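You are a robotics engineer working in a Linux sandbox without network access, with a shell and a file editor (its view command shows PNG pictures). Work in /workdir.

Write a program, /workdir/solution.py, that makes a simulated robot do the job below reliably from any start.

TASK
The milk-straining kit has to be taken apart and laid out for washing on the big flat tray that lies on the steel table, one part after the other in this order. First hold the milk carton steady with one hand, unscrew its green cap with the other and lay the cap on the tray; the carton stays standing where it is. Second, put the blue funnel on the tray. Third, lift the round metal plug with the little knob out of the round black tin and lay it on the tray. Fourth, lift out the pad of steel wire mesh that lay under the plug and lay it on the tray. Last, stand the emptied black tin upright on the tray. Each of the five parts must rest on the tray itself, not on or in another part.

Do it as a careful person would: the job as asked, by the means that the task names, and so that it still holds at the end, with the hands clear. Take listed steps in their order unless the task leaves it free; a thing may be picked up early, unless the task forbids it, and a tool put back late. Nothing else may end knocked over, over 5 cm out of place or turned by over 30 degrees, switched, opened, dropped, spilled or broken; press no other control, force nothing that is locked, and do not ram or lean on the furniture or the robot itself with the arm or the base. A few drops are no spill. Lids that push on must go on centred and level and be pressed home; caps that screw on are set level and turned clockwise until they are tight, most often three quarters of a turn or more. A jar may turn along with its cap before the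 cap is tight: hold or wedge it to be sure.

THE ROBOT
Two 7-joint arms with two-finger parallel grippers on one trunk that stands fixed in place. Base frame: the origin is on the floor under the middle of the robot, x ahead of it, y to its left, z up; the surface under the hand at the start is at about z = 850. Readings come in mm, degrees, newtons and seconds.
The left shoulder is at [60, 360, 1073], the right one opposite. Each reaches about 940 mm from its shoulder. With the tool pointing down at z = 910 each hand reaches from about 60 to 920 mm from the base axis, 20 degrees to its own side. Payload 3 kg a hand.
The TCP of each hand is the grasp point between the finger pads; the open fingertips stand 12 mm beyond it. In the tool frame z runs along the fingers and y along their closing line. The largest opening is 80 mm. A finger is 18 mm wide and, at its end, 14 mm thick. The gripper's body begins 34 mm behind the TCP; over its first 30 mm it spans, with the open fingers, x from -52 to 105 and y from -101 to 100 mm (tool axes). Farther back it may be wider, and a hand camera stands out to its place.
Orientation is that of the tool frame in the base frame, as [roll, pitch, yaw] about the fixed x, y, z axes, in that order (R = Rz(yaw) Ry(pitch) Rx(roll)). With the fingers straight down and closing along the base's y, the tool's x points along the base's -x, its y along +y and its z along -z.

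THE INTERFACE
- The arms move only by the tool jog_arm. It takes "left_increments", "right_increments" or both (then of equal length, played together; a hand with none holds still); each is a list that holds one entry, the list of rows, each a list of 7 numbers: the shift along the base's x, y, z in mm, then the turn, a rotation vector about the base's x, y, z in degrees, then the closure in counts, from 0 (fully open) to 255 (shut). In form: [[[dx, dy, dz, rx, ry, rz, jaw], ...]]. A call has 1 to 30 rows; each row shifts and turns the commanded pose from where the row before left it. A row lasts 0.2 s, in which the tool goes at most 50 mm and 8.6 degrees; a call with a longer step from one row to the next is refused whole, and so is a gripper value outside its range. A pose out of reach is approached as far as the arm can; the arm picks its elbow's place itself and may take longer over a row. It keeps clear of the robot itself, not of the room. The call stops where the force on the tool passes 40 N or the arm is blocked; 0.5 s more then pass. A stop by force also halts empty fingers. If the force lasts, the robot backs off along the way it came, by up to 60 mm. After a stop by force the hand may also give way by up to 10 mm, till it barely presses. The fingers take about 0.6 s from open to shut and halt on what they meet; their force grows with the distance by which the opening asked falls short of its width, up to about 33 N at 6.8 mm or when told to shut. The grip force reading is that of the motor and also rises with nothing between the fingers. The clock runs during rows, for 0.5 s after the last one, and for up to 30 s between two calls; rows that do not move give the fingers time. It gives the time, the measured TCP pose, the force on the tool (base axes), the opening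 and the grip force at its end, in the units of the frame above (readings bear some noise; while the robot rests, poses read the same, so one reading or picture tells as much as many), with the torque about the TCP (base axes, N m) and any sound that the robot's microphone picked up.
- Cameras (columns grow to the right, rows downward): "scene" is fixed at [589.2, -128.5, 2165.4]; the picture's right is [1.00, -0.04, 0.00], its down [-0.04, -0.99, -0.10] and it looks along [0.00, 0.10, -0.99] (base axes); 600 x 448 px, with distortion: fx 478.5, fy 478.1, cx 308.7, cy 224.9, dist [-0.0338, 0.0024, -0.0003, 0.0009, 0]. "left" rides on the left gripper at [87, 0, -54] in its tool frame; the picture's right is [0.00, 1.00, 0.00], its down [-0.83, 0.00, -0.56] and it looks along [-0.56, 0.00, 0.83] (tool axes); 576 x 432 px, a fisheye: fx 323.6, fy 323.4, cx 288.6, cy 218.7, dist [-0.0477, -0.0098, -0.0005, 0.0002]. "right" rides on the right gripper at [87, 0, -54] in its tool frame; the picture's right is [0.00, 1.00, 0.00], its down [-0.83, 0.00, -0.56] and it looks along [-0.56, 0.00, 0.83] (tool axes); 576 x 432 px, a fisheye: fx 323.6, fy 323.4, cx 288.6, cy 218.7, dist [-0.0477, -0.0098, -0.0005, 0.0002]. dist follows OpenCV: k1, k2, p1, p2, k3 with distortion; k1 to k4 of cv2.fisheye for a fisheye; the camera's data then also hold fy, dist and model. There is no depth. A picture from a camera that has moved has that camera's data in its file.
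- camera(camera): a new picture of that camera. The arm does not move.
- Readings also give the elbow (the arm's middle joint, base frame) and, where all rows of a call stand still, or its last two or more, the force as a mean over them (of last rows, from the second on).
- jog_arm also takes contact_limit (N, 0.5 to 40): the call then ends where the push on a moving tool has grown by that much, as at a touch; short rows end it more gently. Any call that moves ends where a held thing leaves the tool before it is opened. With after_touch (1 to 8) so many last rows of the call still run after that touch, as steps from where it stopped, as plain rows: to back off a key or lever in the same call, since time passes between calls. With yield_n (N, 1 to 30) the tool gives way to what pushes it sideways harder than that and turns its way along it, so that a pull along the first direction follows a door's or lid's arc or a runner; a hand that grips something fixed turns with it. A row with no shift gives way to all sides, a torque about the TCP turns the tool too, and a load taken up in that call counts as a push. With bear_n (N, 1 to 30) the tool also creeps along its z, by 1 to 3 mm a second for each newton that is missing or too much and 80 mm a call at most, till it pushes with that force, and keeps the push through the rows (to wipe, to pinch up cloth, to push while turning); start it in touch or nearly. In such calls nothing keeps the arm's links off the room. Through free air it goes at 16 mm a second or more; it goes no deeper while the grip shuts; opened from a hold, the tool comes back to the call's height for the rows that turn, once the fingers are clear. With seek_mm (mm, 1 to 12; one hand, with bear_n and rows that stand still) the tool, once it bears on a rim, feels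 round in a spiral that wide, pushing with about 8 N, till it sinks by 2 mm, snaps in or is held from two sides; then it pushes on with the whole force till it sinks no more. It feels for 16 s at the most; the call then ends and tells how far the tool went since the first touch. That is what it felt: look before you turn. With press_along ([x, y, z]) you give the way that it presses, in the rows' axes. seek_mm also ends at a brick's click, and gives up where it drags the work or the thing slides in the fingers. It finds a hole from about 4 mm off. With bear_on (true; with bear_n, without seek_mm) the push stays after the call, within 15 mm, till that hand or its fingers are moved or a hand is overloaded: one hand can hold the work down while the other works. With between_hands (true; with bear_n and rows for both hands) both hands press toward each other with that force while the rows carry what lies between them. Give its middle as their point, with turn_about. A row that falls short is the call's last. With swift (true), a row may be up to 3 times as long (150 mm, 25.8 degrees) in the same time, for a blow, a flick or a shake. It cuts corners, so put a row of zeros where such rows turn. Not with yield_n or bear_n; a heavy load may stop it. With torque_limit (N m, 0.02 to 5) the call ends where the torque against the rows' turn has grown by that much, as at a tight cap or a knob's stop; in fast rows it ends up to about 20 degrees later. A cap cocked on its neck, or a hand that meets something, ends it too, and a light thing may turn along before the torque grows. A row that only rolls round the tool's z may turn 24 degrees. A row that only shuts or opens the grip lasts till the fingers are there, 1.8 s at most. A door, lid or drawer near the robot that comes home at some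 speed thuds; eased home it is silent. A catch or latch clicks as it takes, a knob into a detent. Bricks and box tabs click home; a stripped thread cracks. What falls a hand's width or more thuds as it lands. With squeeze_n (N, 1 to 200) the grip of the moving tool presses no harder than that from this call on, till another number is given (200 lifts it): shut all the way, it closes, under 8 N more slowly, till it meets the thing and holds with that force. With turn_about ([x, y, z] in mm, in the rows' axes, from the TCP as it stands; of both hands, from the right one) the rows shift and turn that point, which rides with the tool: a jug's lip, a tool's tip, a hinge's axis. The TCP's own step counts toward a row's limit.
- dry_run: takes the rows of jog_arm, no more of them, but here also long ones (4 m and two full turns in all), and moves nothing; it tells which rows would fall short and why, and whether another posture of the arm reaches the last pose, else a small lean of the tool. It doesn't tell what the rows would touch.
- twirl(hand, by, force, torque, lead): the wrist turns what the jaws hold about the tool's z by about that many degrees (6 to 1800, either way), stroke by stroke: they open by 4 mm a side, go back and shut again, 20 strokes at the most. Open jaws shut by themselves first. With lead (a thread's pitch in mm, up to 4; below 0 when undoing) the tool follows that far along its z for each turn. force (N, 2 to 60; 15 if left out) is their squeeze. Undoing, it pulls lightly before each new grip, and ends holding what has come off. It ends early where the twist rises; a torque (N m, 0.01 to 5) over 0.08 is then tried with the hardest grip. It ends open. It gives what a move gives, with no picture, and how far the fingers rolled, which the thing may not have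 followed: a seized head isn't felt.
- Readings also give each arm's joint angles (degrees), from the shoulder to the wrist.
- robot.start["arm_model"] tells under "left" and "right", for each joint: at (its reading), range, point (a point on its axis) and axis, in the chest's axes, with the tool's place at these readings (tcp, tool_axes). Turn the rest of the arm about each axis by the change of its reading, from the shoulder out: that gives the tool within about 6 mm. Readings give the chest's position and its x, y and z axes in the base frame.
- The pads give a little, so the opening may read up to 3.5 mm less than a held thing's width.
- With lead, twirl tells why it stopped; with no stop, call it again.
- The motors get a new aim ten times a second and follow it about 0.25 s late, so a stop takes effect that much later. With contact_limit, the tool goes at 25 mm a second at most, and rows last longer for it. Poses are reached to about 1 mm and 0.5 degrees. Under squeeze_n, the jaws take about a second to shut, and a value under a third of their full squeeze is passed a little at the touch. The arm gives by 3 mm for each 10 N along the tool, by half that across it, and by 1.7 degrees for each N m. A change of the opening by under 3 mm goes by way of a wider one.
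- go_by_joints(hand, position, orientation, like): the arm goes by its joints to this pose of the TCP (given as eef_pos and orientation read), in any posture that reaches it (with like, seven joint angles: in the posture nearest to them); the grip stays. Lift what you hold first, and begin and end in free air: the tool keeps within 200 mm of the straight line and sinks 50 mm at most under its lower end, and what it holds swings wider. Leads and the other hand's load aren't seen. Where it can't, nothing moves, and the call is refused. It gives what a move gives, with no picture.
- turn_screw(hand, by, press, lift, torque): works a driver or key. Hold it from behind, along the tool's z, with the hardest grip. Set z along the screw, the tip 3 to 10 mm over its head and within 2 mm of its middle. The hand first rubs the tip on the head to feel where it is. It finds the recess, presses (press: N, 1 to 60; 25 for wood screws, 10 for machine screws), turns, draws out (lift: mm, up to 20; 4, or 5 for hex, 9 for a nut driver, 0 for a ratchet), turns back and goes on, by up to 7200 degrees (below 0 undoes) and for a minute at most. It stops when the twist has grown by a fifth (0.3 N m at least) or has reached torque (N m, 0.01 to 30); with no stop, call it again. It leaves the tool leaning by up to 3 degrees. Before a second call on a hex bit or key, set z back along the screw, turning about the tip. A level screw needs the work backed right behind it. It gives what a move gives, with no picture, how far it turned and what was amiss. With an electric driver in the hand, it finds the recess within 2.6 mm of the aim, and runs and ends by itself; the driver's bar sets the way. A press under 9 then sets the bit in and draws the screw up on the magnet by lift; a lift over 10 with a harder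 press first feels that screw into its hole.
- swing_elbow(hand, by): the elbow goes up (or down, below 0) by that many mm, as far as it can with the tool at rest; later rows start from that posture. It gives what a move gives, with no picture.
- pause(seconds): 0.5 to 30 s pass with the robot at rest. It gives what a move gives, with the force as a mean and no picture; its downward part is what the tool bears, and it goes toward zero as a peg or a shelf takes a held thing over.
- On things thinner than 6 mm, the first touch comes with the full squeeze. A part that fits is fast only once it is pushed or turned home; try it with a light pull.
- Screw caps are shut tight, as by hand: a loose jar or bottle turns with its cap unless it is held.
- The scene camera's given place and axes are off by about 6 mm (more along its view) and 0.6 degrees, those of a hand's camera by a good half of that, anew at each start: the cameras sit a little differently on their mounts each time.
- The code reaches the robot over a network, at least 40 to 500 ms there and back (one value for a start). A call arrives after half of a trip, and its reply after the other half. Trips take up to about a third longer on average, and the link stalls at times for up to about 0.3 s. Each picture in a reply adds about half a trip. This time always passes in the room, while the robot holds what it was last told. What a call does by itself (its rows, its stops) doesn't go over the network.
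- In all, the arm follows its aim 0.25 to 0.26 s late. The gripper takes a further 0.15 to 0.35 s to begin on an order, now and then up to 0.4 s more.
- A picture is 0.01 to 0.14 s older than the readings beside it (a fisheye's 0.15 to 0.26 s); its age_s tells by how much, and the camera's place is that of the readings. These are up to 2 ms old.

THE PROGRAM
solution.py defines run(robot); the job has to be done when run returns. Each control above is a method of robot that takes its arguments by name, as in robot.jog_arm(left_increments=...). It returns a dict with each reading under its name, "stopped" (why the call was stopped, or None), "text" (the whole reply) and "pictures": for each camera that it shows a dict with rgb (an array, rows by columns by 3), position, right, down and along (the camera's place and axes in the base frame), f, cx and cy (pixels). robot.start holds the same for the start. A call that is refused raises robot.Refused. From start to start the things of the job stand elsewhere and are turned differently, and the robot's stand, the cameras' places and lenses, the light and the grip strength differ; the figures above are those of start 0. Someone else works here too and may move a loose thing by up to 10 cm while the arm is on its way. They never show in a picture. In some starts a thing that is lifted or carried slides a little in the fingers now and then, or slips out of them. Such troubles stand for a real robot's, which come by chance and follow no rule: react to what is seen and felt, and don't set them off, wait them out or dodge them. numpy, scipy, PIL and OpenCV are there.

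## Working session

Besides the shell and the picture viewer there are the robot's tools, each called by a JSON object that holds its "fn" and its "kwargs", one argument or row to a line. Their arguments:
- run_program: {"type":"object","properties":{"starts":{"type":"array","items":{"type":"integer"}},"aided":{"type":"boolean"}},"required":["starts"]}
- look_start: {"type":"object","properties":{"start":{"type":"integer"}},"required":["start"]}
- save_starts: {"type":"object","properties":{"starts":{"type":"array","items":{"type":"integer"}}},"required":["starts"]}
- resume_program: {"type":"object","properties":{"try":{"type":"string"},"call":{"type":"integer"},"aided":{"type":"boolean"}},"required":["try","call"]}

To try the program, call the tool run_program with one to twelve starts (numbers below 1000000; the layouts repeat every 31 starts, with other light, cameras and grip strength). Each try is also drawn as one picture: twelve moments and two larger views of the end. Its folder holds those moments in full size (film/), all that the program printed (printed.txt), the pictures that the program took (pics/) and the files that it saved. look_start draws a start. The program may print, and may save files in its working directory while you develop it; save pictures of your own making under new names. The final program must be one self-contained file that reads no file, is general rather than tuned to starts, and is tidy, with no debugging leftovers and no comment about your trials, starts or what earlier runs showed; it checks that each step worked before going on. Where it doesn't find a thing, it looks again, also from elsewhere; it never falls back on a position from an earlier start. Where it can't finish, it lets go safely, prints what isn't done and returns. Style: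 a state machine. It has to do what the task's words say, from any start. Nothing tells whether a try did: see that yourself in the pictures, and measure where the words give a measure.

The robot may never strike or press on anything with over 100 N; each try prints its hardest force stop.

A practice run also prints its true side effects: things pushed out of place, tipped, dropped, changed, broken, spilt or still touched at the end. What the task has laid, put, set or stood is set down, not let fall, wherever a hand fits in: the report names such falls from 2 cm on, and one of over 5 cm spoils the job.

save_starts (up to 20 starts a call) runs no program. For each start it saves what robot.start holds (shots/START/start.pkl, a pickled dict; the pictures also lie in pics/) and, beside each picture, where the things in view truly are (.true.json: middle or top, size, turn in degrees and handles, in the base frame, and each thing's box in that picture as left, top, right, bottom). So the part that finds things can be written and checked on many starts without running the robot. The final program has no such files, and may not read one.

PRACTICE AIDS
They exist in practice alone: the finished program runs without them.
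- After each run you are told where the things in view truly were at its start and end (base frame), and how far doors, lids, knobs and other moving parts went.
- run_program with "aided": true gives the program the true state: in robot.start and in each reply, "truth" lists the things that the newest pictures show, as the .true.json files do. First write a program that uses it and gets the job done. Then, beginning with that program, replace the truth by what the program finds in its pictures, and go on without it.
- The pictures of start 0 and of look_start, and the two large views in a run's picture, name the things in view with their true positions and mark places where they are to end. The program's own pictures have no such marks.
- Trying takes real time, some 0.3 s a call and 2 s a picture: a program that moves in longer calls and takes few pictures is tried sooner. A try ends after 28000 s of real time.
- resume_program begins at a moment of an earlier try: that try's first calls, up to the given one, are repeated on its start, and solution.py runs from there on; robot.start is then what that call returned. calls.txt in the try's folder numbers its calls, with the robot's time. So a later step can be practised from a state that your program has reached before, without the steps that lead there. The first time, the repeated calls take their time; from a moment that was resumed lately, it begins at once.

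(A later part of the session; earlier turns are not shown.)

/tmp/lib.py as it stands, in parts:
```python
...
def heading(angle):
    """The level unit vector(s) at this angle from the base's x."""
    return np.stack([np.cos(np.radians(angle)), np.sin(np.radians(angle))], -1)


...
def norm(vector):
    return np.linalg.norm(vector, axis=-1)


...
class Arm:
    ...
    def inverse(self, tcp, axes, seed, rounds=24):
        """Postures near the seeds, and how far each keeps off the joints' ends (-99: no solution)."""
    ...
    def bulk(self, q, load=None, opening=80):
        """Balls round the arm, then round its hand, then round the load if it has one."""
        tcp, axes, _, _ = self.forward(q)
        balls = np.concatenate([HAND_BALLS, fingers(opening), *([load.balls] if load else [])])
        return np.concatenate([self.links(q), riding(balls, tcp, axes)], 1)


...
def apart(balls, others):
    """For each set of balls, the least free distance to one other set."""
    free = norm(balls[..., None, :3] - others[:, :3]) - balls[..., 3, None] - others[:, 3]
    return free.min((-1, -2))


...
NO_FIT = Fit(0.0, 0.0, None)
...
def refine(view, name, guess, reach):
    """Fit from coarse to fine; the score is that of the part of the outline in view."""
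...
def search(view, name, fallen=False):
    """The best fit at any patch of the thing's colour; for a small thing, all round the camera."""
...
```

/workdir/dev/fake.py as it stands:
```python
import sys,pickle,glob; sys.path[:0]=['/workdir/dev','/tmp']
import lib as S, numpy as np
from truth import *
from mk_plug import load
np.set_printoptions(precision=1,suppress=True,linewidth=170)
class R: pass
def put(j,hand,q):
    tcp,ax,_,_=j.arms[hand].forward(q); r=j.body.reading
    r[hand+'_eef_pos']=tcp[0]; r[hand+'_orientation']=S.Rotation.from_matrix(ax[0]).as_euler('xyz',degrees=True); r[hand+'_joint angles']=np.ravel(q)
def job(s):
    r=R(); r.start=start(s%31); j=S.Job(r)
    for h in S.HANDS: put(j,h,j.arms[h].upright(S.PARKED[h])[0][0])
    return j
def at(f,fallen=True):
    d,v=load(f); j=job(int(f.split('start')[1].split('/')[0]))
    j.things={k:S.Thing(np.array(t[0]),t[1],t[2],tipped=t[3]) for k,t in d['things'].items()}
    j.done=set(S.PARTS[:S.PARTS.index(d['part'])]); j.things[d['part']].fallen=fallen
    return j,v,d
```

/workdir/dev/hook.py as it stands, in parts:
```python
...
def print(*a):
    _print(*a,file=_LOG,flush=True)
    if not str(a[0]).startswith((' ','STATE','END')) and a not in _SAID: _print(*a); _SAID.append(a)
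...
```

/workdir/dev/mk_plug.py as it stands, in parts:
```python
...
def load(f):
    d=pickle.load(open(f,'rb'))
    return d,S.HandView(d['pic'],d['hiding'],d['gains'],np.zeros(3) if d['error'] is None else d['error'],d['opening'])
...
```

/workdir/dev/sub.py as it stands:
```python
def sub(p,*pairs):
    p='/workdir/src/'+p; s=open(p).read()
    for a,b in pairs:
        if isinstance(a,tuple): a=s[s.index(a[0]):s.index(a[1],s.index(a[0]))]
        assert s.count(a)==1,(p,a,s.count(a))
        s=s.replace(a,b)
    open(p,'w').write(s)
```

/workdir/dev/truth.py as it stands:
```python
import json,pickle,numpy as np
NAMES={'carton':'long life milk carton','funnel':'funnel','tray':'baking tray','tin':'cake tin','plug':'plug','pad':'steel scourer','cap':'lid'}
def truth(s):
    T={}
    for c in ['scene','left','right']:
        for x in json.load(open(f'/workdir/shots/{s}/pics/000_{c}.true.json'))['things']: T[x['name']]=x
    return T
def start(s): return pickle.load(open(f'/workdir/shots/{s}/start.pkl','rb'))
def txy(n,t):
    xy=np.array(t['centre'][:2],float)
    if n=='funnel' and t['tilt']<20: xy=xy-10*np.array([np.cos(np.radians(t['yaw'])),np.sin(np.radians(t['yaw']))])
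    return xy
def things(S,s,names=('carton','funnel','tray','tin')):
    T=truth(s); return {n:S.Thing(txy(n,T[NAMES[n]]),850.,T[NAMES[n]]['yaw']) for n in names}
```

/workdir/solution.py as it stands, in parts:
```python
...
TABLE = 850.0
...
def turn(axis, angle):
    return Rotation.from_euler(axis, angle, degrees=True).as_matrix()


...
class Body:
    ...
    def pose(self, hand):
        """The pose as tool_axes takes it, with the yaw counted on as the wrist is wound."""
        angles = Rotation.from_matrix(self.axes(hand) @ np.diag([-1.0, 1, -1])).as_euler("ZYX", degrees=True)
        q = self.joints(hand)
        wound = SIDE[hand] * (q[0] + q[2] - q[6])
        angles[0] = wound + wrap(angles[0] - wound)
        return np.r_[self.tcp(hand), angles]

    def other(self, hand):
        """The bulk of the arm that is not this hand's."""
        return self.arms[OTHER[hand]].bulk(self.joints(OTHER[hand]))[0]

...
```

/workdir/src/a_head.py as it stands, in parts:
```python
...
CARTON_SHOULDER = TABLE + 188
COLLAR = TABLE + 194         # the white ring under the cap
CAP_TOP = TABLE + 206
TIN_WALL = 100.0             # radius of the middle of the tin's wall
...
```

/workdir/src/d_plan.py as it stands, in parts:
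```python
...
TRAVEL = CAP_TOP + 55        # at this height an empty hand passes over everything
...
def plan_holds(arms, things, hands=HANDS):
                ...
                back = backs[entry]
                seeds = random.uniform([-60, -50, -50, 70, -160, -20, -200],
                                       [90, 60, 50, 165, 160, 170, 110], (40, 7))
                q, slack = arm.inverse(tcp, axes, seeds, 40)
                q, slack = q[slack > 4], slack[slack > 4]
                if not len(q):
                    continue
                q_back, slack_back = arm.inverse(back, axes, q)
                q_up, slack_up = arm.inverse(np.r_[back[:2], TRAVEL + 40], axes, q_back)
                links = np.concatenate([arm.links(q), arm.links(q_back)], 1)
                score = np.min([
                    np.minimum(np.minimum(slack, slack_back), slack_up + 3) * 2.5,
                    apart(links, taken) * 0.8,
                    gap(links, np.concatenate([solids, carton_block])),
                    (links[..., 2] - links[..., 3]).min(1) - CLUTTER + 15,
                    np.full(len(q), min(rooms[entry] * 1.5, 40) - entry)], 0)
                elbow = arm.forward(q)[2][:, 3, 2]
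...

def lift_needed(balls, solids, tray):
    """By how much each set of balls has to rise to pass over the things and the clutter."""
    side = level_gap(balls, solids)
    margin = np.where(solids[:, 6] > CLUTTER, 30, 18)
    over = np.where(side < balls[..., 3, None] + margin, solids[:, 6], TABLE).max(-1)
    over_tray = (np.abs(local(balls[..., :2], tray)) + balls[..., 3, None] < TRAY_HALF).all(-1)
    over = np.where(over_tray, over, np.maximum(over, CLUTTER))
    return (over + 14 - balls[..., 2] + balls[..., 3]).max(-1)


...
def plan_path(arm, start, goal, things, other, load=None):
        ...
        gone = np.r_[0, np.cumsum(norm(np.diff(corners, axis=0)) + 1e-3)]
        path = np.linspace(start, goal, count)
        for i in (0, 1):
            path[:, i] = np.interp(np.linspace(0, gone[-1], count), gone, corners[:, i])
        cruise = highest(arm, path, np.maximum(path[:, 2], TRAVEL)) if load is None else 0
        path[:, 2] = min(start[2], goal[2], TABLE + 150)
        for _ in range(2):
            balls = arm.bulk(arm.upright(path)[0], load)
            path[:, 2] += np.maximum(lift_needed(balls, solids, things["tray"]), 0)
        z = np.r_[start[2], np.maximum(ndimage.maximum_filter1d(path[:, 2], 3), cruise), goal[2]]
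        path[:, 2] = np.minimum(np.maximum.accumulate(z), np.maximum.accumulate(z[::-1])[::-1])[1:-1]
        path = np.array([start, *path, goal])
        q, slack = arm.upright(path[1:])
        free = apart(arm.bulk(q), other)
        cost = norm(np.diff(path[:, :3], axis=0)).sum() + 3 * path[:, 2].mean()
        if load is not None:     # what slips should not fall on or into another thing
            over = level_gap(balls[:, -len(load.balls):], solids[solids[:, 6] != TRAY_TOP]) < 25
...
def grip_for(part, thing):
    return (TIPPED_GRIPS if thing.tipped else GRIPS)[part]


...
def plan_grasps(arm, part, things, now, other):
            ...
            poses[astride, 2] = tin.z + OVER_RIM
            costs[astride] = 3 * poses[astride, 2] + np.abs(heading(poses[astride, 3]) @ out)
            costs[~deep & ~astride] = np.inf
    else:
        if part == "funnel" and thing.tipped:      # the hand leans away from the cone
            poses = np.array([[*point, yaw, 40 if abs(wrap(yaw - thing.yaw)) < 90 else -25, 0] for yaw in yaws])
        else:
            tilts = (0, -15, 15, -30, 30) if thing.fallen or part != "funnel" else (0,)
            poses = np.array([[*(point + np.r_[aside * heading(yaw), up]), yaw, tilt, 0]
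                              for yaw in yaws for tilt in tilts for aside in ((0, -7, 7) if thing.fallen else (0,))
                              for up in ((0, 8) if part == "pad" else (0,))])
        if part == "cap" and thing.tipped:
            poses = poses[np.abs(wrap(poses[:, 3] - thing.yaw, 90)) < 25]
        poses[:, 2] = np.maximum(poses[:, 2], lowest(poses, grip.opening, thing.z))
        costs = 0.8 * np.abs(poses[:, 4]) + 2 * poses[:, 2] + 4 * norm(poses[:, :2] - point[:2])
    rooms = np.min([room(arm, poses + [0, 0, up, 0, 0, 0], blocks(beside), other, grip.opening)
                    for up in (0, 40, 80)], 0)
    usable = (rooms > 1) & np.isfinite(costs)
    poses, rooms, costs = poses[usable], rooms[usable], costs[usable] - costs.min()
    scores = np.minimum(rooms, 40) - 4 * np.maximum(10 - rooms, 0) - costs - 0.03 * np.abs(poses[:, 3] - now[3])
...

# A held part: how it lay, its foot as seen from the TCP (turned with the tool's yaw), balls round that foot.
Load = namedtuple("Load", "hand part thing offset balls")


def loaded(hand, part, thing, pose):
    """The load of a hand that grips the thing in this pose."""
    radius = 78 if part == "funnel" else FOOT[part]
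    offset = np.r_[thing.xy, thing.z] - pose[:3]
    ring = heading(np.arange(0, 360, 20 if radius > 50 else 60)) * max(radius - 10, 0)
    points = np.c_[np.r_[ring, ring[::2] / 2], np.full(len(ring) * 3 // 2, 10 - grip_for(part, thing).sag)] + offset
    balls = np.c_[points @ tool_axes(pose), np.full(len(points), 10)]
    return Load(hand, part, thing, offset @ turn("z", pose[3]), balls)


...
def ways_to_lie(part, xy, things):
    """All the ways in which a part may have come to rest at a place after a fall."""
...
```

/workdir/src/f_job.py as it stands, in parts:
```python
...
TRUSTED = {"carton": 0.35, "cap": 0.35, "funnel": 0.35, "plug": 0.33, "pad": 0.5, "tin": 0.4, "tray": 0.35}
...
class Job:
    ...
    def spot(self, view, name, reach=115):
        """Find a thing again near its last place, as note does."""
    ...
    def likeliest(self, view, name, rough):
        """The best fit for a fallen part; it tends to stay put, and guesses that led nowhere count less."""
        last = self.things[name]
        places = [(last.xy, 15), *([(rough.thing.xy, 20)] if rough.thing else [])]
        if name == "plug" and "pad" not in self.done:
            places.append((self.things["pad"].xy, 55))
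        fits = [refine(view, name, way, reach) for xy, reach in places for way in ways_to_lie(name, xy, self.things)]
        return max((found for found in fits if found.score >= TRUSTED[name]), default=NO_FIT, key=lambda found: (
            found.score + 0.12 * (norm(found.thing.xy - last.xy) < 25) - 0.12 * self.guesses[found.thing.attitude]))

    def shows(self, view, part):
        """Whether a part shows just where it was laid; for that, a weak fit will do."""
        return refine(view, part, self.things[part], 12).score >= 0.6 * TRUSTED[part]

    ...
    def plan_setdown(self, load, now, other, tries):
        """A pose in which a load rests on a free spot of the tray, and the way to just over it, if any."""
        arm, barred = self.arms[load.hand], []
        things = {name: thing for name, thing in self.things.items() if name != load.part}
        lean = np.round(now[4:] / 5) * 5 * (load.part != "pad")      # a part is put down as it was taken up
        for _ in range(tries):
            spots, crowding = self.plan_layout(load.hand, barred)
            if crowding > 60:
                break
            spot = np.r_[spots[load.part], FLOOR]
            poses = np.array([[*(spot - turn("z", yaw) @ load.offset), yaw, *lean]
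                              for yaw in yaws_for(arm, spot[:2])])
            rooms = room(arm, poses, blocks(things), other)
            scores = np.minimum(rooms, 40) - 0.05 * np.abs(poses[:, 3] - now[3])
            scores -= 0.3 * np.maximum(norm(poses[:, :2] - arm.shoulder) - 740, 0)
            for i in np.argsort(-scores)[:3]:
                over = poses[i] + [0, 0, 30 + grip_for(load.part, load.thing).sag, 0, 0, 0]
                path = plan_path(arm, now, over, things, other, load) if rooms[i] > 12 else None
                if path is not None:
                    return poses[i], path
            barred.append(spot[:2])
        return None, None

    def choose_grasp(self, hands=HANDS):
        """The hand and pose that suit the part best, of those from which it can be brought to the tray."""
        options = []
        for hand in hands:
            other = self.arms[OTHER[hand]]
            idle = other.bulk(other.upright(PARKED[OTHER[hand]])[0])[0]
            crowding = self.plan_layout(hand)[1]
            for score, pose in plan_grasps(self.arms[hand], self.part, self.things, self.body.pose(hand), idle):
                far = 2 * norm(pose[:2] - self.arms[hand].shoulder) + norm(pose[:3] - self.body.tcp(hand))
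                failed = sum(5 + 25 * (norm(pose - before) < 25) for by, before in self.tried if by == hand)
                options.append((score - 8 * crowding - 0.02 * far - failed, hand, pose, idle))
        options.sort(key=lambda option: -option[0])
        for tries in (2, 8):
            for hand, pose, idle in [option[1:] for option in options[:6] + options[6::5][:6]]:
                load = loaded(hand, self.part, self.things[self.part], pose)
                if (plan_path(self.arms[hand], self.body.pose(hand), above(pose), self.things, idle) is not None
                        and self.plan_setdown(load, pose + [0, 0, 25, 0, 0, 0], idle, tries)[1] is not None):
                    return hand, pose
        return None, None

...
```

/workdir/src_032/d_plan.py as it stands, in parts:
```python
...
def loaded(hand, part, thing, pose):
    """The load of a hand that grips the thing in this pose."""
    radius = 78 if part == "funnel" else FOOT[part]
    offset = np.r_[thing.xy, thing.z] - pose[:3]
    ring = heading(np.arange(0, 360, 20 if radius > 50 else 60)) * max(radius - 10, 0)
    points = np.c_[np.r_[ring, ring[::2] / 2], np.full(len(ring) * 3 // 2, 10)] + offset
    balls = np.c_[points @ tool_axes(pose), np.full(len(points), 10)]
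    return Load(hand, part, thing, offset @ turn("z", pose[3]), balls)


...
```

```bash
cd /workdir && for r in 032_start48 037_start{43,45,47,50,51,54,55,56,57,60}; do echo -n "$r: "; grep -A1 "DROP" runs/$r/log.txt | python3 -c "
import sys,re
L=[l for l in sys.stdin if not l.startswith('--')]
H=dict(cap=13,funnel=102,plug=23,pad=15,tin=48)
for a,b in zip(L[::2],L[1::2]):
    z=float(re.search(r'\[([^\]]*)\]',a).group(1).split()[2]); m=re.search(r'\((\w+)\)',b); p=m.group(1) if m else '?'
    print(p,round(z-H.get(p,0)-850),end='; ')
print()"; done; echo REAL; grep -H "left the tool\|held thing left" runs/0*/log.txt | grep -v DROP | cut -c1-150 | head -20
```

```text
032_start48: cap 39; funnel 95; plug 179; pad 160; 
037_start43: funnel 114; plug 51; pad 132; tin 124; 
037_start45: cap 47; funnel 51; plug 94; pad 97; tin 121; 
037_start47: cap 64; funnel 49; plug 97; pad 124; tin 66; 
037_start50: cap 96; funnel 113; plug 96; pad 180; tin 127; 
037_start51: cap 35; funnel 112; plug 117; pad 90; tin 122; 
037_start54: cap 108; funnel 49; plug 96; pad 74; tin 81; 
037_start55: cap 38; funnel 177; plug 39; pad 122; tin 119; 
037_start56: cap 96; funnel 111; plug 95; pad 118; tin 119; 
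037_start57: cap 188; funnel 107; plug 98; pad 113; tin 121; 
037_start60: cap 114; funnel 110; plug 96; pad 93; tin 122; 
REAL
runs/010_start12/log.txt:  83 t=210.6 jog4 r [370.4 248.7 912.1] F [-0.4  0.3  0. ] w 47.6 0.1 q [ 30  41  40  94 -30  57  77] stopped in row 4 (right
runs/011_start12/log.txt:  91 t=225.3 jog4 r [379.8 222.8 904.6] F [-0.4 -1.3 -0.5] w 48.5 0.1 q [ 27  45  46  90 -40  69  67] stopped in row 4 (right
runs/011_start4/log.txt:  70 t=190.3 jog17 l [546.4 161.7 969.8] F [ 1.4 -1.3 -0.7] w 0.0 24.3 q [ -87  -11  109  130   14   48 -206] stopped in row 1
runs/011_start6/log.txt:  94 t=223.7 jog4 l [404.8 181.5 905.5] F [-0.1 -0.1  0.2] w 53.7 0.0 q [-12 -10  39 155  27  38 -35] stopped in row 4 (left h
runs/011_start6/log.txt:  108 t=254.6 jog4 l [403.  180.4 904. ] F [ 0.1  0.4 -0.6] w 54.4 0.7 q [-12 -10  38 155  26  39 -38] stopped in row 4 (left 
runs/011_start8/log.txt:  90 t=229.0 jog4 l [396.  191.2 904.3] F [-0.7  0.5  0.2] w 49.5 0.1 q [ 19  -8   5 155  13  41 -54] stopped in row 4 (left h
runs/011_start8/log.txt:  104 t=260.5 jog4 l [392.2 206.8 904. ] F [-0.2 -0.2 -0.4] w 51.4 0.0 q [ 24  -9   0 155   3  43 -80] stopped in row 4 (left 
runs/011_start8/log.txt:  120 t=297.2 jog4 l [397.  186.2 903.4] F [ 0.2 -0.3  0.4] w 56.3 0.1 q [ 18  -8   8 156  16  38 -42] stopped in row 4 (left 
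runs/014_start12/log.txt:  89 t=217.8 jog4 r [371.1 246.9 889.3] F [0.4 0.4 2.2] w 56.7 5.2 q [ 18  54  58  92 -51  63  87] stopped in row 1 (right ha
runs/014_start12/log.txt:  101 t=239.4 jog4 r [374.3 246.3 888.9] F [0.4 1.1 0.8] w 59.2 1.5 q [ 14  61  66  92 -59  68  15] stopped in row 1 (right h
runs/014_start12/log.txt:  111 t=258.5 jog4 r [376.2 249.6 890.4] F [ 0.2 -0.9  3.8] w 56.3 2.6 q [ 13  65  70  90 -63  71 -29] stopped in row 1 (righ
runs/014_start12/log.txt:  123 t=278.4 jog4 r [376.7 251.9 889.3] F [-0.7  0.4  0.8] w 59.3 0.7 q [ 13  65  70  89 -64  72 -44] stopped in row 1 (righ
runs/014_start14/log.txt:  86 t=203.6 jog4 l [422.3 202.6 888.2] F [ 0.  -0.8 -0.3] w 59.1 1.2 q [-18  -7  43 157   9  28 -21] stopped in row 1 (left 
runs/014_start14/log.txt:  98 t=224.5 jog4 l [423.  205.9 890.8] F [-0.3  0.8  3.8] w 56.2 1.0 q [-16  -8  41 157  11  29 -23] stopped in row 1 (left 
runs/014_start14/log.txt:  108 t=243.7 jog4 l [424.4 204.5 887.9] F [0.  1.6 4.2] w 57.5 4.0 q [-31  -9  57 157  15  29  35] stopped in row 1 (left ha
runs/014_start14/log.txt:  127 t=281.5 jog4 l [421.7 207.9 903.1] F [-0.6 -0.1 -0.1] w 56.0 0.1 q [-38 -18  66 156  29  34  70] stopped in row 4 (left
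runs/014_start14/log.txt:  138 t=301.8 jog1 l [408.3 212.  890.2] F [0.  0.  0.2] w 70.6 0.1 q [-38 -17  67 158  31  33  68] stopped in row 1 (left ha
runs/014_start14/log.txt:  149 t=321.9 jog1 l [405.8 214.6 891.1] F [0.2 0.7 1. ] w 56.4 3.3 q [-37 -18  66 159  32  33  67] stopped in row 1 (left ha
runs/014_start16/log.txt:  91 t=261.7 jog1 r [369.2 249.6 886.5] F [ 0.3  0.4 -0.7] w 62.5 16.9 q [113  66 -70  90  64  72  28] stopped in row 1 (righ
runs/014_start16/log.txt:  92 t=263.1 jog4 r [369.6 249.9 890. ] F [-0.3  0.3  0. ] w 56.2 0.7 q [113  65 -70  90  64  72  28] stopped in row 2 (right
```

```bash
cd /workdir && for r in 037_start47 037_start55; do echo $r; grep -n -B4 -A2 -m1 "stops so far\|passed its limit" runs/$r/log.txt | cut -c1-215; done; grep -n -B8 -A3 "passed its limit" runs/037_start55/log.txt | cut -c1-200 | tail -30; grep -n -B5 -A3 "fell short" runs/037_start60/log.txt | cut -c1-200
```

```text
037_start47
381-STATE grasp pad cpu 34
382-  163 t=381.9 jog5 l [353.6 235.8 955.5] F [-0.3  0.3  0.2] M [ 0 -4  2] w 80.0 0.1 q [ 36 -27 -16 162  -3  52 -59]  
383-  164 t=386.7 jog21 l [352.6 236.1 877.2] F [-0.5  0.1  0.4] M [-3  0  4] w 80.0 0.0 q [ 39 -13 -19 165   1  36 -64]  
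384-   TRUTH moved pad [354.0, 235.0, 871.0] -> [349.0, 235.0, 877.0] yaw -97.0 tilt 9
385:  165 t=389.7 jog1 l [351.5 235.6 886.5] F [0.7 0.3 6.1] M [ 2 14 -1] w 37.7 22.8 q [ 38 -15 -19 165   1  38 -63] stopped in row 1 (left hand): the force on the tool passed its limit at 40 N (the readings ['stop
386-  166 t=391.1 jog4 l [351.3 235.5 912.1] F [ 0.1 -0.1 -0.3] M [-3  1 -3] w 37.8 22.8 q [ 37 -20 -18 164  -1  44 -61]  ['stops so far: 1, the hardest at 40 N']
387-STATE place pad cpu 34
037_start55
327-STATE grasp pad cpu 28
328-  160 t=363.4 jog5 l [443.2 141.1 955.5] F [-0.9  0.8 -0.5] M [0 2 2] w 79.8 0.1 q [ 29  -5  -1 141   9  51 -53]  
329-  161 t=368.2 jog21 l [443.6 141.5 877.8] F [-0.3 -0.7 -0.3] M [-2 -2  2] w 79.8 0.0 q [ 28   5   0 143  11  39 -56] stopped in row 21 (left hand): the force on the tool changed by as much as was asked; the  
330-   TRUTH moved pad [446.0, 139.0, 871.0] -> [442.0, 139.0, 873.0] yaw -90.0 tilt 2
331:  162 t=369.6 jog1 l [444.  141.3 881.4] F [ 0.2 -0.8  2.7] M [-2  6  2] w 47.2 4.4 q [ 28   5   0 143  11  40 -56] stopped in row 1 (left hand): the force on the tool passed its limit at 40 N (the readings ['st
332-  163 t=372.1 jog4 l [445.7 140.9 917.5] F [ 3.4 -0.4  4.7] M [ 5 13 -1] w 7.5 1.3 q [ 28   0   0 142  10  46 -55] stopped in row 4 (left hand): the force on the tool passed its limit at 40 N (the readings ['sto
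333-grasp (pad): the left arm was stopped: stopped in row 4 (left hand): the force on the tool passed its limit at 40 N (the readings are from after the stop); the commanded pose is now the measured one
323-STATE hover pad cpu 28
324-  158 t=361.7 jog10 l [442.9 141.1 965. ] F [-0.4 -0.2  0.2] M [-1 -2  3] w 79.8 0.0 q [ 28  -9   1 146   0  43 -45]  
325-       fit pad 0.87 seen 1.00 z 854 err [-1.5  0.8]
326-     see pad 0.87 seen 1.00 [444.5 139.8] z 854 yaw 0.0  err [-1.5  0.8] 
327-STATE grasp pad cpu 28
328-  160 t=363.4 jog5 l [443.2 141.1 955.5] F [-0.9  0.8 -0.5] M [0 2 2] w 79.8 0.1 q [ 29  -5  -1 141   9  51 -53]  
329-  161 t=368.2 jog21 l [443.6 141.5 877.8] F [-0.3 -0.7 -0.3] M [-2 -2  2] w 79.8 0.0 q [ 28   5   0 143  11  39 -56] stopped in row 21 (left hand): the force on the tool changed by as much as was 
330-   TRUTH moved pad [446.0, 139.0, 871.0] -> [442.0, 139.0, 873.0] yaw -90.0 tilt 2
331:  162 t=369.6 jog1 l [444.  141.3 881.4] F [ 0.2 -0.8  2.7] M [-2  6  2] w 47.2 4.4 q [ 28   5   0 143  11  40 -56] stopped in row 1 (left hand): the force on the tool passed its limit at 40 N (th
332:  163 t=372.1 jog4 l [445.7 140.9 917.5] F [ 3.4 -0.4  4.7] M [ 5 13 -1] w 7.5 1.3 q [ 28   0   0 142  10  46 -55] stopped in row 4 (left hand): the force on the tool passed its limit at 40 N (the
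333:grasp (pad): the left arm was stopped: stopped in row 4 (left hand): the force on the tool passed its limit at 40 N (the readings are from after the stop); the commanded pose is now the measured o
334-STATE recover pad cpu 28
335-  164 t=372.9 jog1 l [444.3 141.3 915.1] F [ 0.2  0.  -0.9] M [-1 -3  0] w 0.1 28.6 q [ 28   0   0 142  10  45 -54]  ['stops so far: 2, the hardest at 40 N']
336-  165 t=374.4 jog1 l [444.3 141.3 915.2] F [-0.4  0.7 -0.5] M [ 1 -1  4] w 80.1 0.1 q [ 28   0   0 142  10  45 -54]  ['stops so far: 2, the hardest at 40 N']
558-  199 t=493.7 go_0 r [ 367.8  121.6 1423.1] F [0.  0.6 0.5] M [-6  0 -2] w 79.8 0.1 q [-75 -36  80  49  51 118  54]  
559-  200 t=495.7 go_0 r [ 322.4  -73.4 1577.8] F [-0.7  0.3 -0.1] M [ 0  4 -2] w 79.8 0.0 q [-55 -25  47  46  46 127  56]  
560-  201 t=498.3 go_0 r [ 504.   -56.7 1479.7] F [-0.4  0.8  1.2] M [-3 -7 -1] w 79.8 0.1 q [  1   9  25  53  29 108  61]  
561-  202 t=500.6 go_0 r [ 444.3  234.1 1122.5] F [0.6 0.5 0.1] M [2 1 1] w 79.8 0.0 q [49 38  6 56 13 94 66]  
562-  203 t=504.9 jog22 r [ 270.2  245.7 1056.6] F [-0.3  0.5  0. ] M [-1  0 -2] w 79.8 0.0 q [ 52  18  21  99  -7  65 -18]  ['right hand out of reach, approached as far as the arm can: row 17 (row 17
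563:hover (tin): the right arm fell short
564-STATE recover tin cpu 42
565-  204 t=506.2 jog3 r [ 269.4  245.6 1091.6] F [0.5 0.2 0.9] M [ 0 -1  2] w 79.8 0.0 q [ 52  16  22  95  -6  69 -18]  
566-STATE pick tin cpu 42
--
568-       fit carton 0.37 seen 0.37 z 850 err [ -3.5 -17.7]
569-       fit tin 0.75 seen 1.00 z 850 err [ 0.9 -1. ]
570-     see tin 0.75 seen 1.00 [370.9 251. ] z 850 yaw 0.0  err [ 0.9 -1. ] 
571-STATE hover tin cpu 42
572-  207 t=516.6 jog20 r [ 274.2  272.  1086.3] F [ 0.5  0.9 -0.4] M [6 1 0] w 79.8 0.0 q [57 22 18 88 -7 72 -2]  ['right hand out of reach, approached as far as the arm can: row 14 (row 14: the arm 
573:hover (tin): the right arm fell short
574-STATE recover tin cpu 43
575-  208 t=518.0 jog3 r [ 275.7  272.5 1122.5] F [-0.4 -0.5 -0.3] M [-2 -2 -1] w 79.8 0.0 q [57 22 18 83 -7 77 -3]  
576-STATE pick tin cpu 43
```

```bash
cd /workdir && sed -n 548,600p runs/037_start60/log.txt | grep -v "fit " | cut -c1-330; grep -l "fell short" runs/0[23]*/log.txt runs/033*/printed.txt
```

```text
     see pad 0.79 seen 1.00 [633.3  22.8] z 854 yaw 0.0  err [-0.7  0.8] 
STATE pick tin cpu 40
  194 t=483.0 jog30 l [ 379.2  519.8 1300.4] F [ 0.2 -0.3  0. ] M [-1  3  1] w 79.8 0.1 q [-49 -37  10 120  18  94 -79]  
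  195 t=483.9 jog1 l [ 379.2  519.7 1300.4] F [-0.3  0.6  0.2] M [ 0  0 -2] w 79.8 0.0 q [-49 -37  10 120  18  94 -79]  
  196 t=489.4 jog23 r [ 444.6  234.2 1122.6] F [-0.6  0.8 -0.1] M [3 2 1] w 79.8 0.2 q [-98 -52 116  53  59 107  52]  
     see tin 0.75 seen 0.92 [370.2 251.2] z 850 yaw 0.0  err [ 0.2 -0.8] 
STATE hover tin cpu 41
  198 t=491.6 jog2 r [ 444.6  234.2 1122.7] F [-0.1  0.   0.1] M [-1  1  1] w 79.8 0.1 q [-98 -52 116  53  59 107  51]  
  199 t=493.7 go_0 r [ 367.8  121.6 1423.1] F [0.  0.6 0.5] M [-6  0 -2] w 79.8 0.1 q [-75 -36  80  49  51 118  54]  
  200 t=495.7 go_0 r [ 322.4  -73.4 1577.8] F [-0.7  0.3 -0.1] M [ 0  4 -2] w 79.8 0.0 q [-55 -25  47  46  46 127  56]  
  201 t=498.3 go_0 r [ 504.   -56.7 1479.7] F [-0.4  0.8  1.2] M [-3 -7 -1] w 79.8 0.1 q [  1   9  25  53  29 108  61]  
  202 t=500.6 go_0 r [ 444.3  234.1 1122.5] F [0.6 0.5 0.1] M [2 1 1] w 79.8 0.0 q [49 38  6 56 13 94 66]  
  203 t=504.9 jog22 r [ 270.2  245.7 1056.6] F [-0.3  0.5  0. ] M [-1  0 -2] w 79.8 0.0 q [ 52  18  21  99  -7  65 -18]  ['right hand out of reach, approached as far as the arm can: row 17 (row 17: the arm would meet the other arm; short by 23.0 mm and 0.0 degrees)']
hover (tin): the right arm fell short
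STATE recover tin cpu 42
  204 t=506.2 jog3 r [ 269.4  245.6 1091.6] F [0.5 0.2 0.9] M [ 0 -1  2] w 79.8 0.0 q [ 52  16  22  95  -6  69 -18]  
STATE pick tin cpu 42
  205 t=511.5 jog19 r [ 435.1  238.4 1121.2] F [-0.9 -0.3  0. ] M [0 0 0] w 79.8 0.0 q [48 37  8 58 12 92 66]  
     see tin 0.75 seen 1.00 [370.9 251. ] z 850 yaw 0.0  err [ 0.9 -1. ] 
STATE hover tin cpu 42
  207 t=516.6 jog20 r [ 274.2  272.  1086.3] F [ 0.5  0.9 -0.4] M [6 1 0] w 79.8 0.0 q [57 22 18 88 -7 72 -2]  ['right hand out of reach, approached as far as the arm can: row 14 (row 14: the arm would meet the other arm; short by 14.0 mm and 0.0 degrees)']
hover (tin): the right arm fell short
STATE recover tin cpu 43
  208 t=518.0 jog3 r [ 275.7  272.5 1122.5] F [-0.4 -0.5 -0.3] M [-2 -2 -1] w 79.8 0.0 q [57 22 18 83 -7 77 -3]  
STATE pick tin cpu 43
  209 t=523.3 jog17 r [ 434.7  236.7 1121.9] F [1.3 0.1 0.5] M [ 1 -3  0] w 79.8 0.0 q [49 36  6 60 13 92 66]  
     see tin 0.75 seen 1.00 [371.1 250.8] z 850 yaw 0.0  err [ 1.1 -1.2] 
STATE hover tin cpu 45
  211 t=528.7 jog18 r [460.1 205.2 963.5] F [-0.1  0.1  0.5] M [-1 -2  0] w 79.8 0.1 q [45 32 12 90 -8 59 -4]  
     see tin 0.50 seen 0.48 [370.7 252.9] z 850 yaw 0.0  err [0.7 0.9] 
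STATE grasp tin cpu 45
  213 t=531.0 jog5 r [459.6 205.8 953.5] F [ 0.1  0.6 -0.2] M [1 0 0] w 43.9 0.1 q [45 32 12 91 -8 58 -4]  
  214 t=534.7 jog15 r [460.4 205.7 898.7] F [-0.3 -0.1 -0.7] M [ 0 -2 -2] w 43.9 0.0 q [46 37 10 92 -7 52 -4]  
   TRUTH moved tin [370.0, 252.0, 887.0] -> [377.0, 256.0, 887.0] yaw -95.0 tilt 0
  215 t=536.8 jog1 r [460.4 205.7 898.7] F [-0.8 -0.5  0.2] M [ 10  -1 -10] w 3.8 42.7 q [46 37 10 92 -7 52 -4]  
  216 t=538.4 jog4 r [460.3 205.8 922.7] F [ 0.  -0.1 -3.2] M [-18 -34  -2] w 3.8 42.8 q [46 35 10 92 -7 54 -4]  
STATE place tin cpu 45
  218 t=544.2 jog1 r [ 682.7   71.6 1020.4] F [ 0.3 -0.5  1. ] M [-3  1  0] w 0.0 33.3 q [38 44 -6 61  4 75 59] DROP: the held thing left the tool 
place (tin): the part slipped from the right hand
STATE recover tin cpu 46
  219 t=545.2 jog1 r [ 682.7   71.6 1020.4] F [-0.3  0.  -0.1] M [-2 -2  1] w 0.0 33.6 q [38 44 -6 61  4 75 59]  
  220 t=546.6 jog1 r [ 682.7   71.6 1020.4] F [ 0.4 -0.4  0.5] M [ 4 -3 -1] w 44.2 0.0 q [38 44 -6 61  4 75 59]  
  221 t=548.0 jog3 r [ 680.7   71.1 1054.6] F [ 0.2 -0.2  0.7] M [0 1 3] w 44.2 0.0 q [38 43 -6 58  4 80 59]  
STATE pick tin cpu 46
  222 t=555.9 jog30 r [ 660.9  169.1 1122.5] F [ 0.1 -1.1  0.2] M [-1 -3  0] w 79.9 0.0 q [  36   48   19   43  -29   80 -123]  
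  223 t=557.1 jog2 r [ 661.   168.9 1122.6] F [-0.4  0.8  0.5] M [ 0 -1 -2] w 79.9 0.2 q [  36   48   19   43  -29   80 -123]  
runs/022_start36/log.txt
runs/026_start50/log.txt
runs/037_start60/log.txt
```

```bash
cd /workdir/dev && python3 - <<'E'
from fake import *
j=job(60); R,L=j.arms['right'],j.arms['left']
o=L.bulk(np.array([-49,-37,10,120,18,94,-79.]))[0]
for q in ([52,18,21,99,-7,65,-18],[57,22,18,88,-7,72,-2],[46,37,10,92,-7,52,-4]):
    b=R.bulk(np.array(q,float)); free=S.norm(b[0][:,None,:3]-o[:,:3])-b[0][:,3,None]-o[:,3]
    i,k=np.unravel_index(free.argmin(),free.shape); print(S.apart(b,o),i,k,b[0][i],o[k])
E
grep -h "would meet the other" ../runs/0*/log.txt | cut -c1-140 | tail -8
```

```text
[72.4] 11 4 [ 156.   137.3 1278.8   45. ] [  21.3  218.5 1369.1   64. ]
[46.4] 11 4 [ 152.7  164.7 1306.    45. ] [  21.3  218.5 1369.1   64. ]
[226.1] 12 0 [ 350.7  170.7 1103.2   54. ] [  60.1  360.  1073.    68. ]
  203 t=504.9 jog22 r [ 270.2  245.7 1056.6] F [-0.3  0.5  0. ] M [-1  0 -2] w 79.8 0.0 q [ 52  18  21  99  -7  65 -18]  ['right hand out of
  207 t=516.6 jog20 r [ 274.2  272.  1086.3] F [ 0.5  0.9 -0.4] M [6 1 0] w 79.8 0.0 q [57 22 18 88 -7 72 -2]  ['right hand out of reach, ap
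```

```bash
cd /workdir && cp -r src src_037 && cat > /tmp/e.py <<'E'
import sys; sys.path.insert(0,'/workdir/dev')
from sub import sub
sub('d_plan.py',
('''def lift_needed(balls, solids, tray):
    """By how much each set of balls has to rise to pass over the things and the clutter."""''',
'''def lift_needed(balls, solids, tray, sag):
    """By how much each set of balls has to rise to pass over the clutter and, even if it sags, the things."""'''),
('''solids[:, 6], TABLE).max(-1)
''','''solids[:, 6], TABLE).max(-1) + sag
'''),
('''lift_needed(balls, solids, things["tray"]), 0)''','''lift_needed(balls, solids, things["tray"], load.sag if load else 0), 0)'''),
('''np.full(len(ring) * 3 // 2, 10 - grip_for(part, thing).sag)]''','''np.full(len(ring) * 3 // 2, 10)]'''),
('''# A held part: how it lay, its foot as seen from the TCP (turned with the tool's yaw), balls round that foot.
Load = namedtuple("Load", "hand part thing offset balls")''','''# A held part: how it lay, its foot as seen from the TCP (turned with the tool's yaw), balls round that
# foot, and how far it may sag.
Load = namedtuple("Load", "hand part thing offset balls sag")'''),
('''offset @ turn("z", pose[3]), balls)''','''offset @ turn("z", pose[3]), balls, grip_for(part, thing).sag)'''))
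sub('f_job.py',
('30 + grip_for(load.part, load.thing).sag','30 + load.sag'),
('''                options.append((score - 8 * crowding - 0.02 * far - failed, hand, pose, idle))''',
'''                cramped = max(330 - norm(pose[:2] - other.shoulder), 0)
                options.append((score - 8 * crowding - 0.02 * far - 0.15 * cramped - failed, hand, pose, idle))'''))
E
python3 /tmp/e.py && ./build.sh final && awk 'length>116{print FILENAME": "FNR": "length}' src/*.py; python3 - <<'E'
import ast,re
s=open('/workdir/solution.py').read(); t=ast.parse(s)
names=set()
for n in ast.walk(t):
    if isinstance(n,(ast.FunctionDef,ast.ClassDef)): names.add(n.name)
    if isinstance(n,(ast.Import,ast.ImportFrom)): names|={a.asname or a.name for a in n.names}
for n in t.body:
    if isinstance(n,ast.Assign): names|={x.id for x in n.targets if isinstance(x,ast.Name)}
print([n for n in names if len(re.findall(r'\b'+n+r'\b',s))<2])
for f in ast.walk(t):
    if isinstance(f,ast.FunctionDef):
        st={x.id for x in ast.walk(f) if isinstance(x,ast.Name) and isinstance(x.ctx,ast.Store)}|{a.arg for a in f.args.args}
        ld={x.id for x in ast.walk(f) if isinstance(x,ast.Name) and isinstance(x.ctx,ast.Load)}
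        u=st-ld-{'_','self'}
        if u: print(f.name,u)
print(sorted(len(l) for l in s.split('\n'))[-12:])
E
grep -n "put_down" src/f_job.py
```

```text
src/f_job.py: 176: 117
['COLLAR']
plan_holds {'q_up'}
[112, 112, 112, 112, 112, 112, 113, 113, 113, 115, 116, 117]
116:    def put_down(self):
583:        for step in (lambda: self.load and self.put_down(),
```

```bash
cd /workdir && cat > /tmp/e.py <<'E'
import sys; sys.path.insert(0,'/workdir/dev')
from sub import sub
sub('a_head.py',('''COLLAR = TABLE + 194         # the white ring under the cap
''',''))
sub('d_plan.py',('q_up, slack_up = arm.inverse(np.r_[back[:2], TRAVEL + 40], axes, q_back)','slack_up = arm.inverse(np.r_[back[:2], TRAVEL + 40], axes, q_back)[1]'))
sub('f_job.py',('''        fits = [refine(view, name, way, reach) for xy, reach in places for way in ways_to_lie(name, xy, self.things)]
''','''        fits = [refine(view, name, way, reach)
                for xy, reach in places for way in ways_to_lie(name, xy, self.things)]
'''))
E
python3 /tmp/e.py && ./build.sh final && awk 'length>113{print FILENAME": "FNR": "$0}' src/*.py; cd dev; python3 - <<'E'
from fake import *
j,v,d=at(sorted(glob.glob('/workdir/runs/037_start60/v*_pick_tin.pkl'))[0],False)
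print(j.choose_grasp())
E
```

```text
src/d_plan.py: 264:                               for yaw in yaws for tilt in tilts for aside in ((0, -7, 7) if thing.fallen else (0,))
src/f_job.py: 179:             found.score + 0.12 * (norm(found.thing.xy - last.xy) < 25) - 0.12 * self.guesses[found.thing.attitude]))
('right', array([468.8, 202.9, 898. ,  62.3,   0. ,   0. ]))
```

```bash
cd /workdir && cat > /tmp/e.py <<'E'
import sys; sys.path.insert(0,'/workdir/dev')
from sub import sub
sub('d_plan.py',('''            poses = np.array([[*(point + np.r_[aside * heading(yaw), up]), yaw, tilt, 0]
                              for yaw in yaws for tilt in tilts for aside in ((0, -7, 7) if thing.fallen else (0,))
                              for up in ((0, 8) if part == "pad" else (0,))])
''','''            asides = (0, -7, 7) if thing.fallen else (0,)
            ups = (0, 8) if part == "pad" else (0,)
            poses = np.array([[*(point + np.r_[aside * heading(yaw), up]), yaw, tilt, 0]
                              for yaw in yaws for tilt in tilts for aside in asides for up in ups])
'''))
sub('f_job.py',(('''        return max((found for found in fits if found.score >= TRUSTED[name])''','''    def shows('''),'''
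        def merit(found):
            stayed = norm(found.thing.xy - last.xy) < 25
            return found.score + 0.12 * (stayed - self.guesses[found.thing.attitude])

        return max((found for found in fits if found.score >= TRUSTED[name]), key=merit, default=NO_FIT)

'''))
E
python3 /tmp/e.py && ./build.sh final && grep -n "def likeliest" -A20 src/f_job.py; cd dev; python3 - <<'E'
from fake import *
for pat,n in (('037_start54/v*_pick_plug','plug'),('037_start50/v*_pick_funnel','funnel')):
    j,v,d=at(sorted(glob.glob('/workdir/runs/'+pat+'.pkl'))[-1]); print(j.spot(v,n),j.things[n],j.choose_grasp())
E
```

```text
170:    def likeliest(self, view, name, rough):
171-        """The best fit for a fallen part; it tends to stay put, and guesses that led nowhere count less."""
172-        last = self.things[name]
173-        places = [(last.xy, 15), *([(rough.thing.xy, 20)] if rough.thing else [])]
174-        if name == "plug" and "pad" not in self.done:
175-            places.append((self.things["pad"].xy, 55))
176-        fits = [refine(view, name, way, reach)
177-                for xy, reach in places for way in ways_to_lie(name, xy, self.things)]
178-
179-        def merit(found):
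180-            stayed = norm(found.thing.xy - last.xy) < 25
181-            return found.score + 0.12 * (stayed - self.guesses[found.thing.attitude])
182-
183-        return max((found for found in fits if found.score >= TRUSTED[name]), key=merit, default=NO_FIT)
184-
185-    def shows(self, view, part):
186-        """Whether a part shows just where it was laid; for that, a weak fit will do."""
187-        return refine(view, part, self.things[part], 12).score >= 0.6 * TRUSTED[part]
188-
189-    def doubt(self, name):
190-        """A small part that has had a fall is not where it seemed to be: take that place for a mirage."""
7.248618412866184 Thing(xy=array([434.9, 171.4]), z=854.0, yaw=135.0, lean=0, fallen=True, tipped=57) ('left', array([434.9, 171.4, 890. , -45. ,   0. ,   0. ]))
0.6471849463687827 Thing(xy=array([ 556.4, -113.7]), z=np.float64(868.9595320504579), yaw=np.float64(25.5), lean=np.float64(15.079898858520767), fallen=True, tipped=0) ('right', array([ 580.3, -102.3,  967.4,   41.4,    0. ,    0. ]))
```

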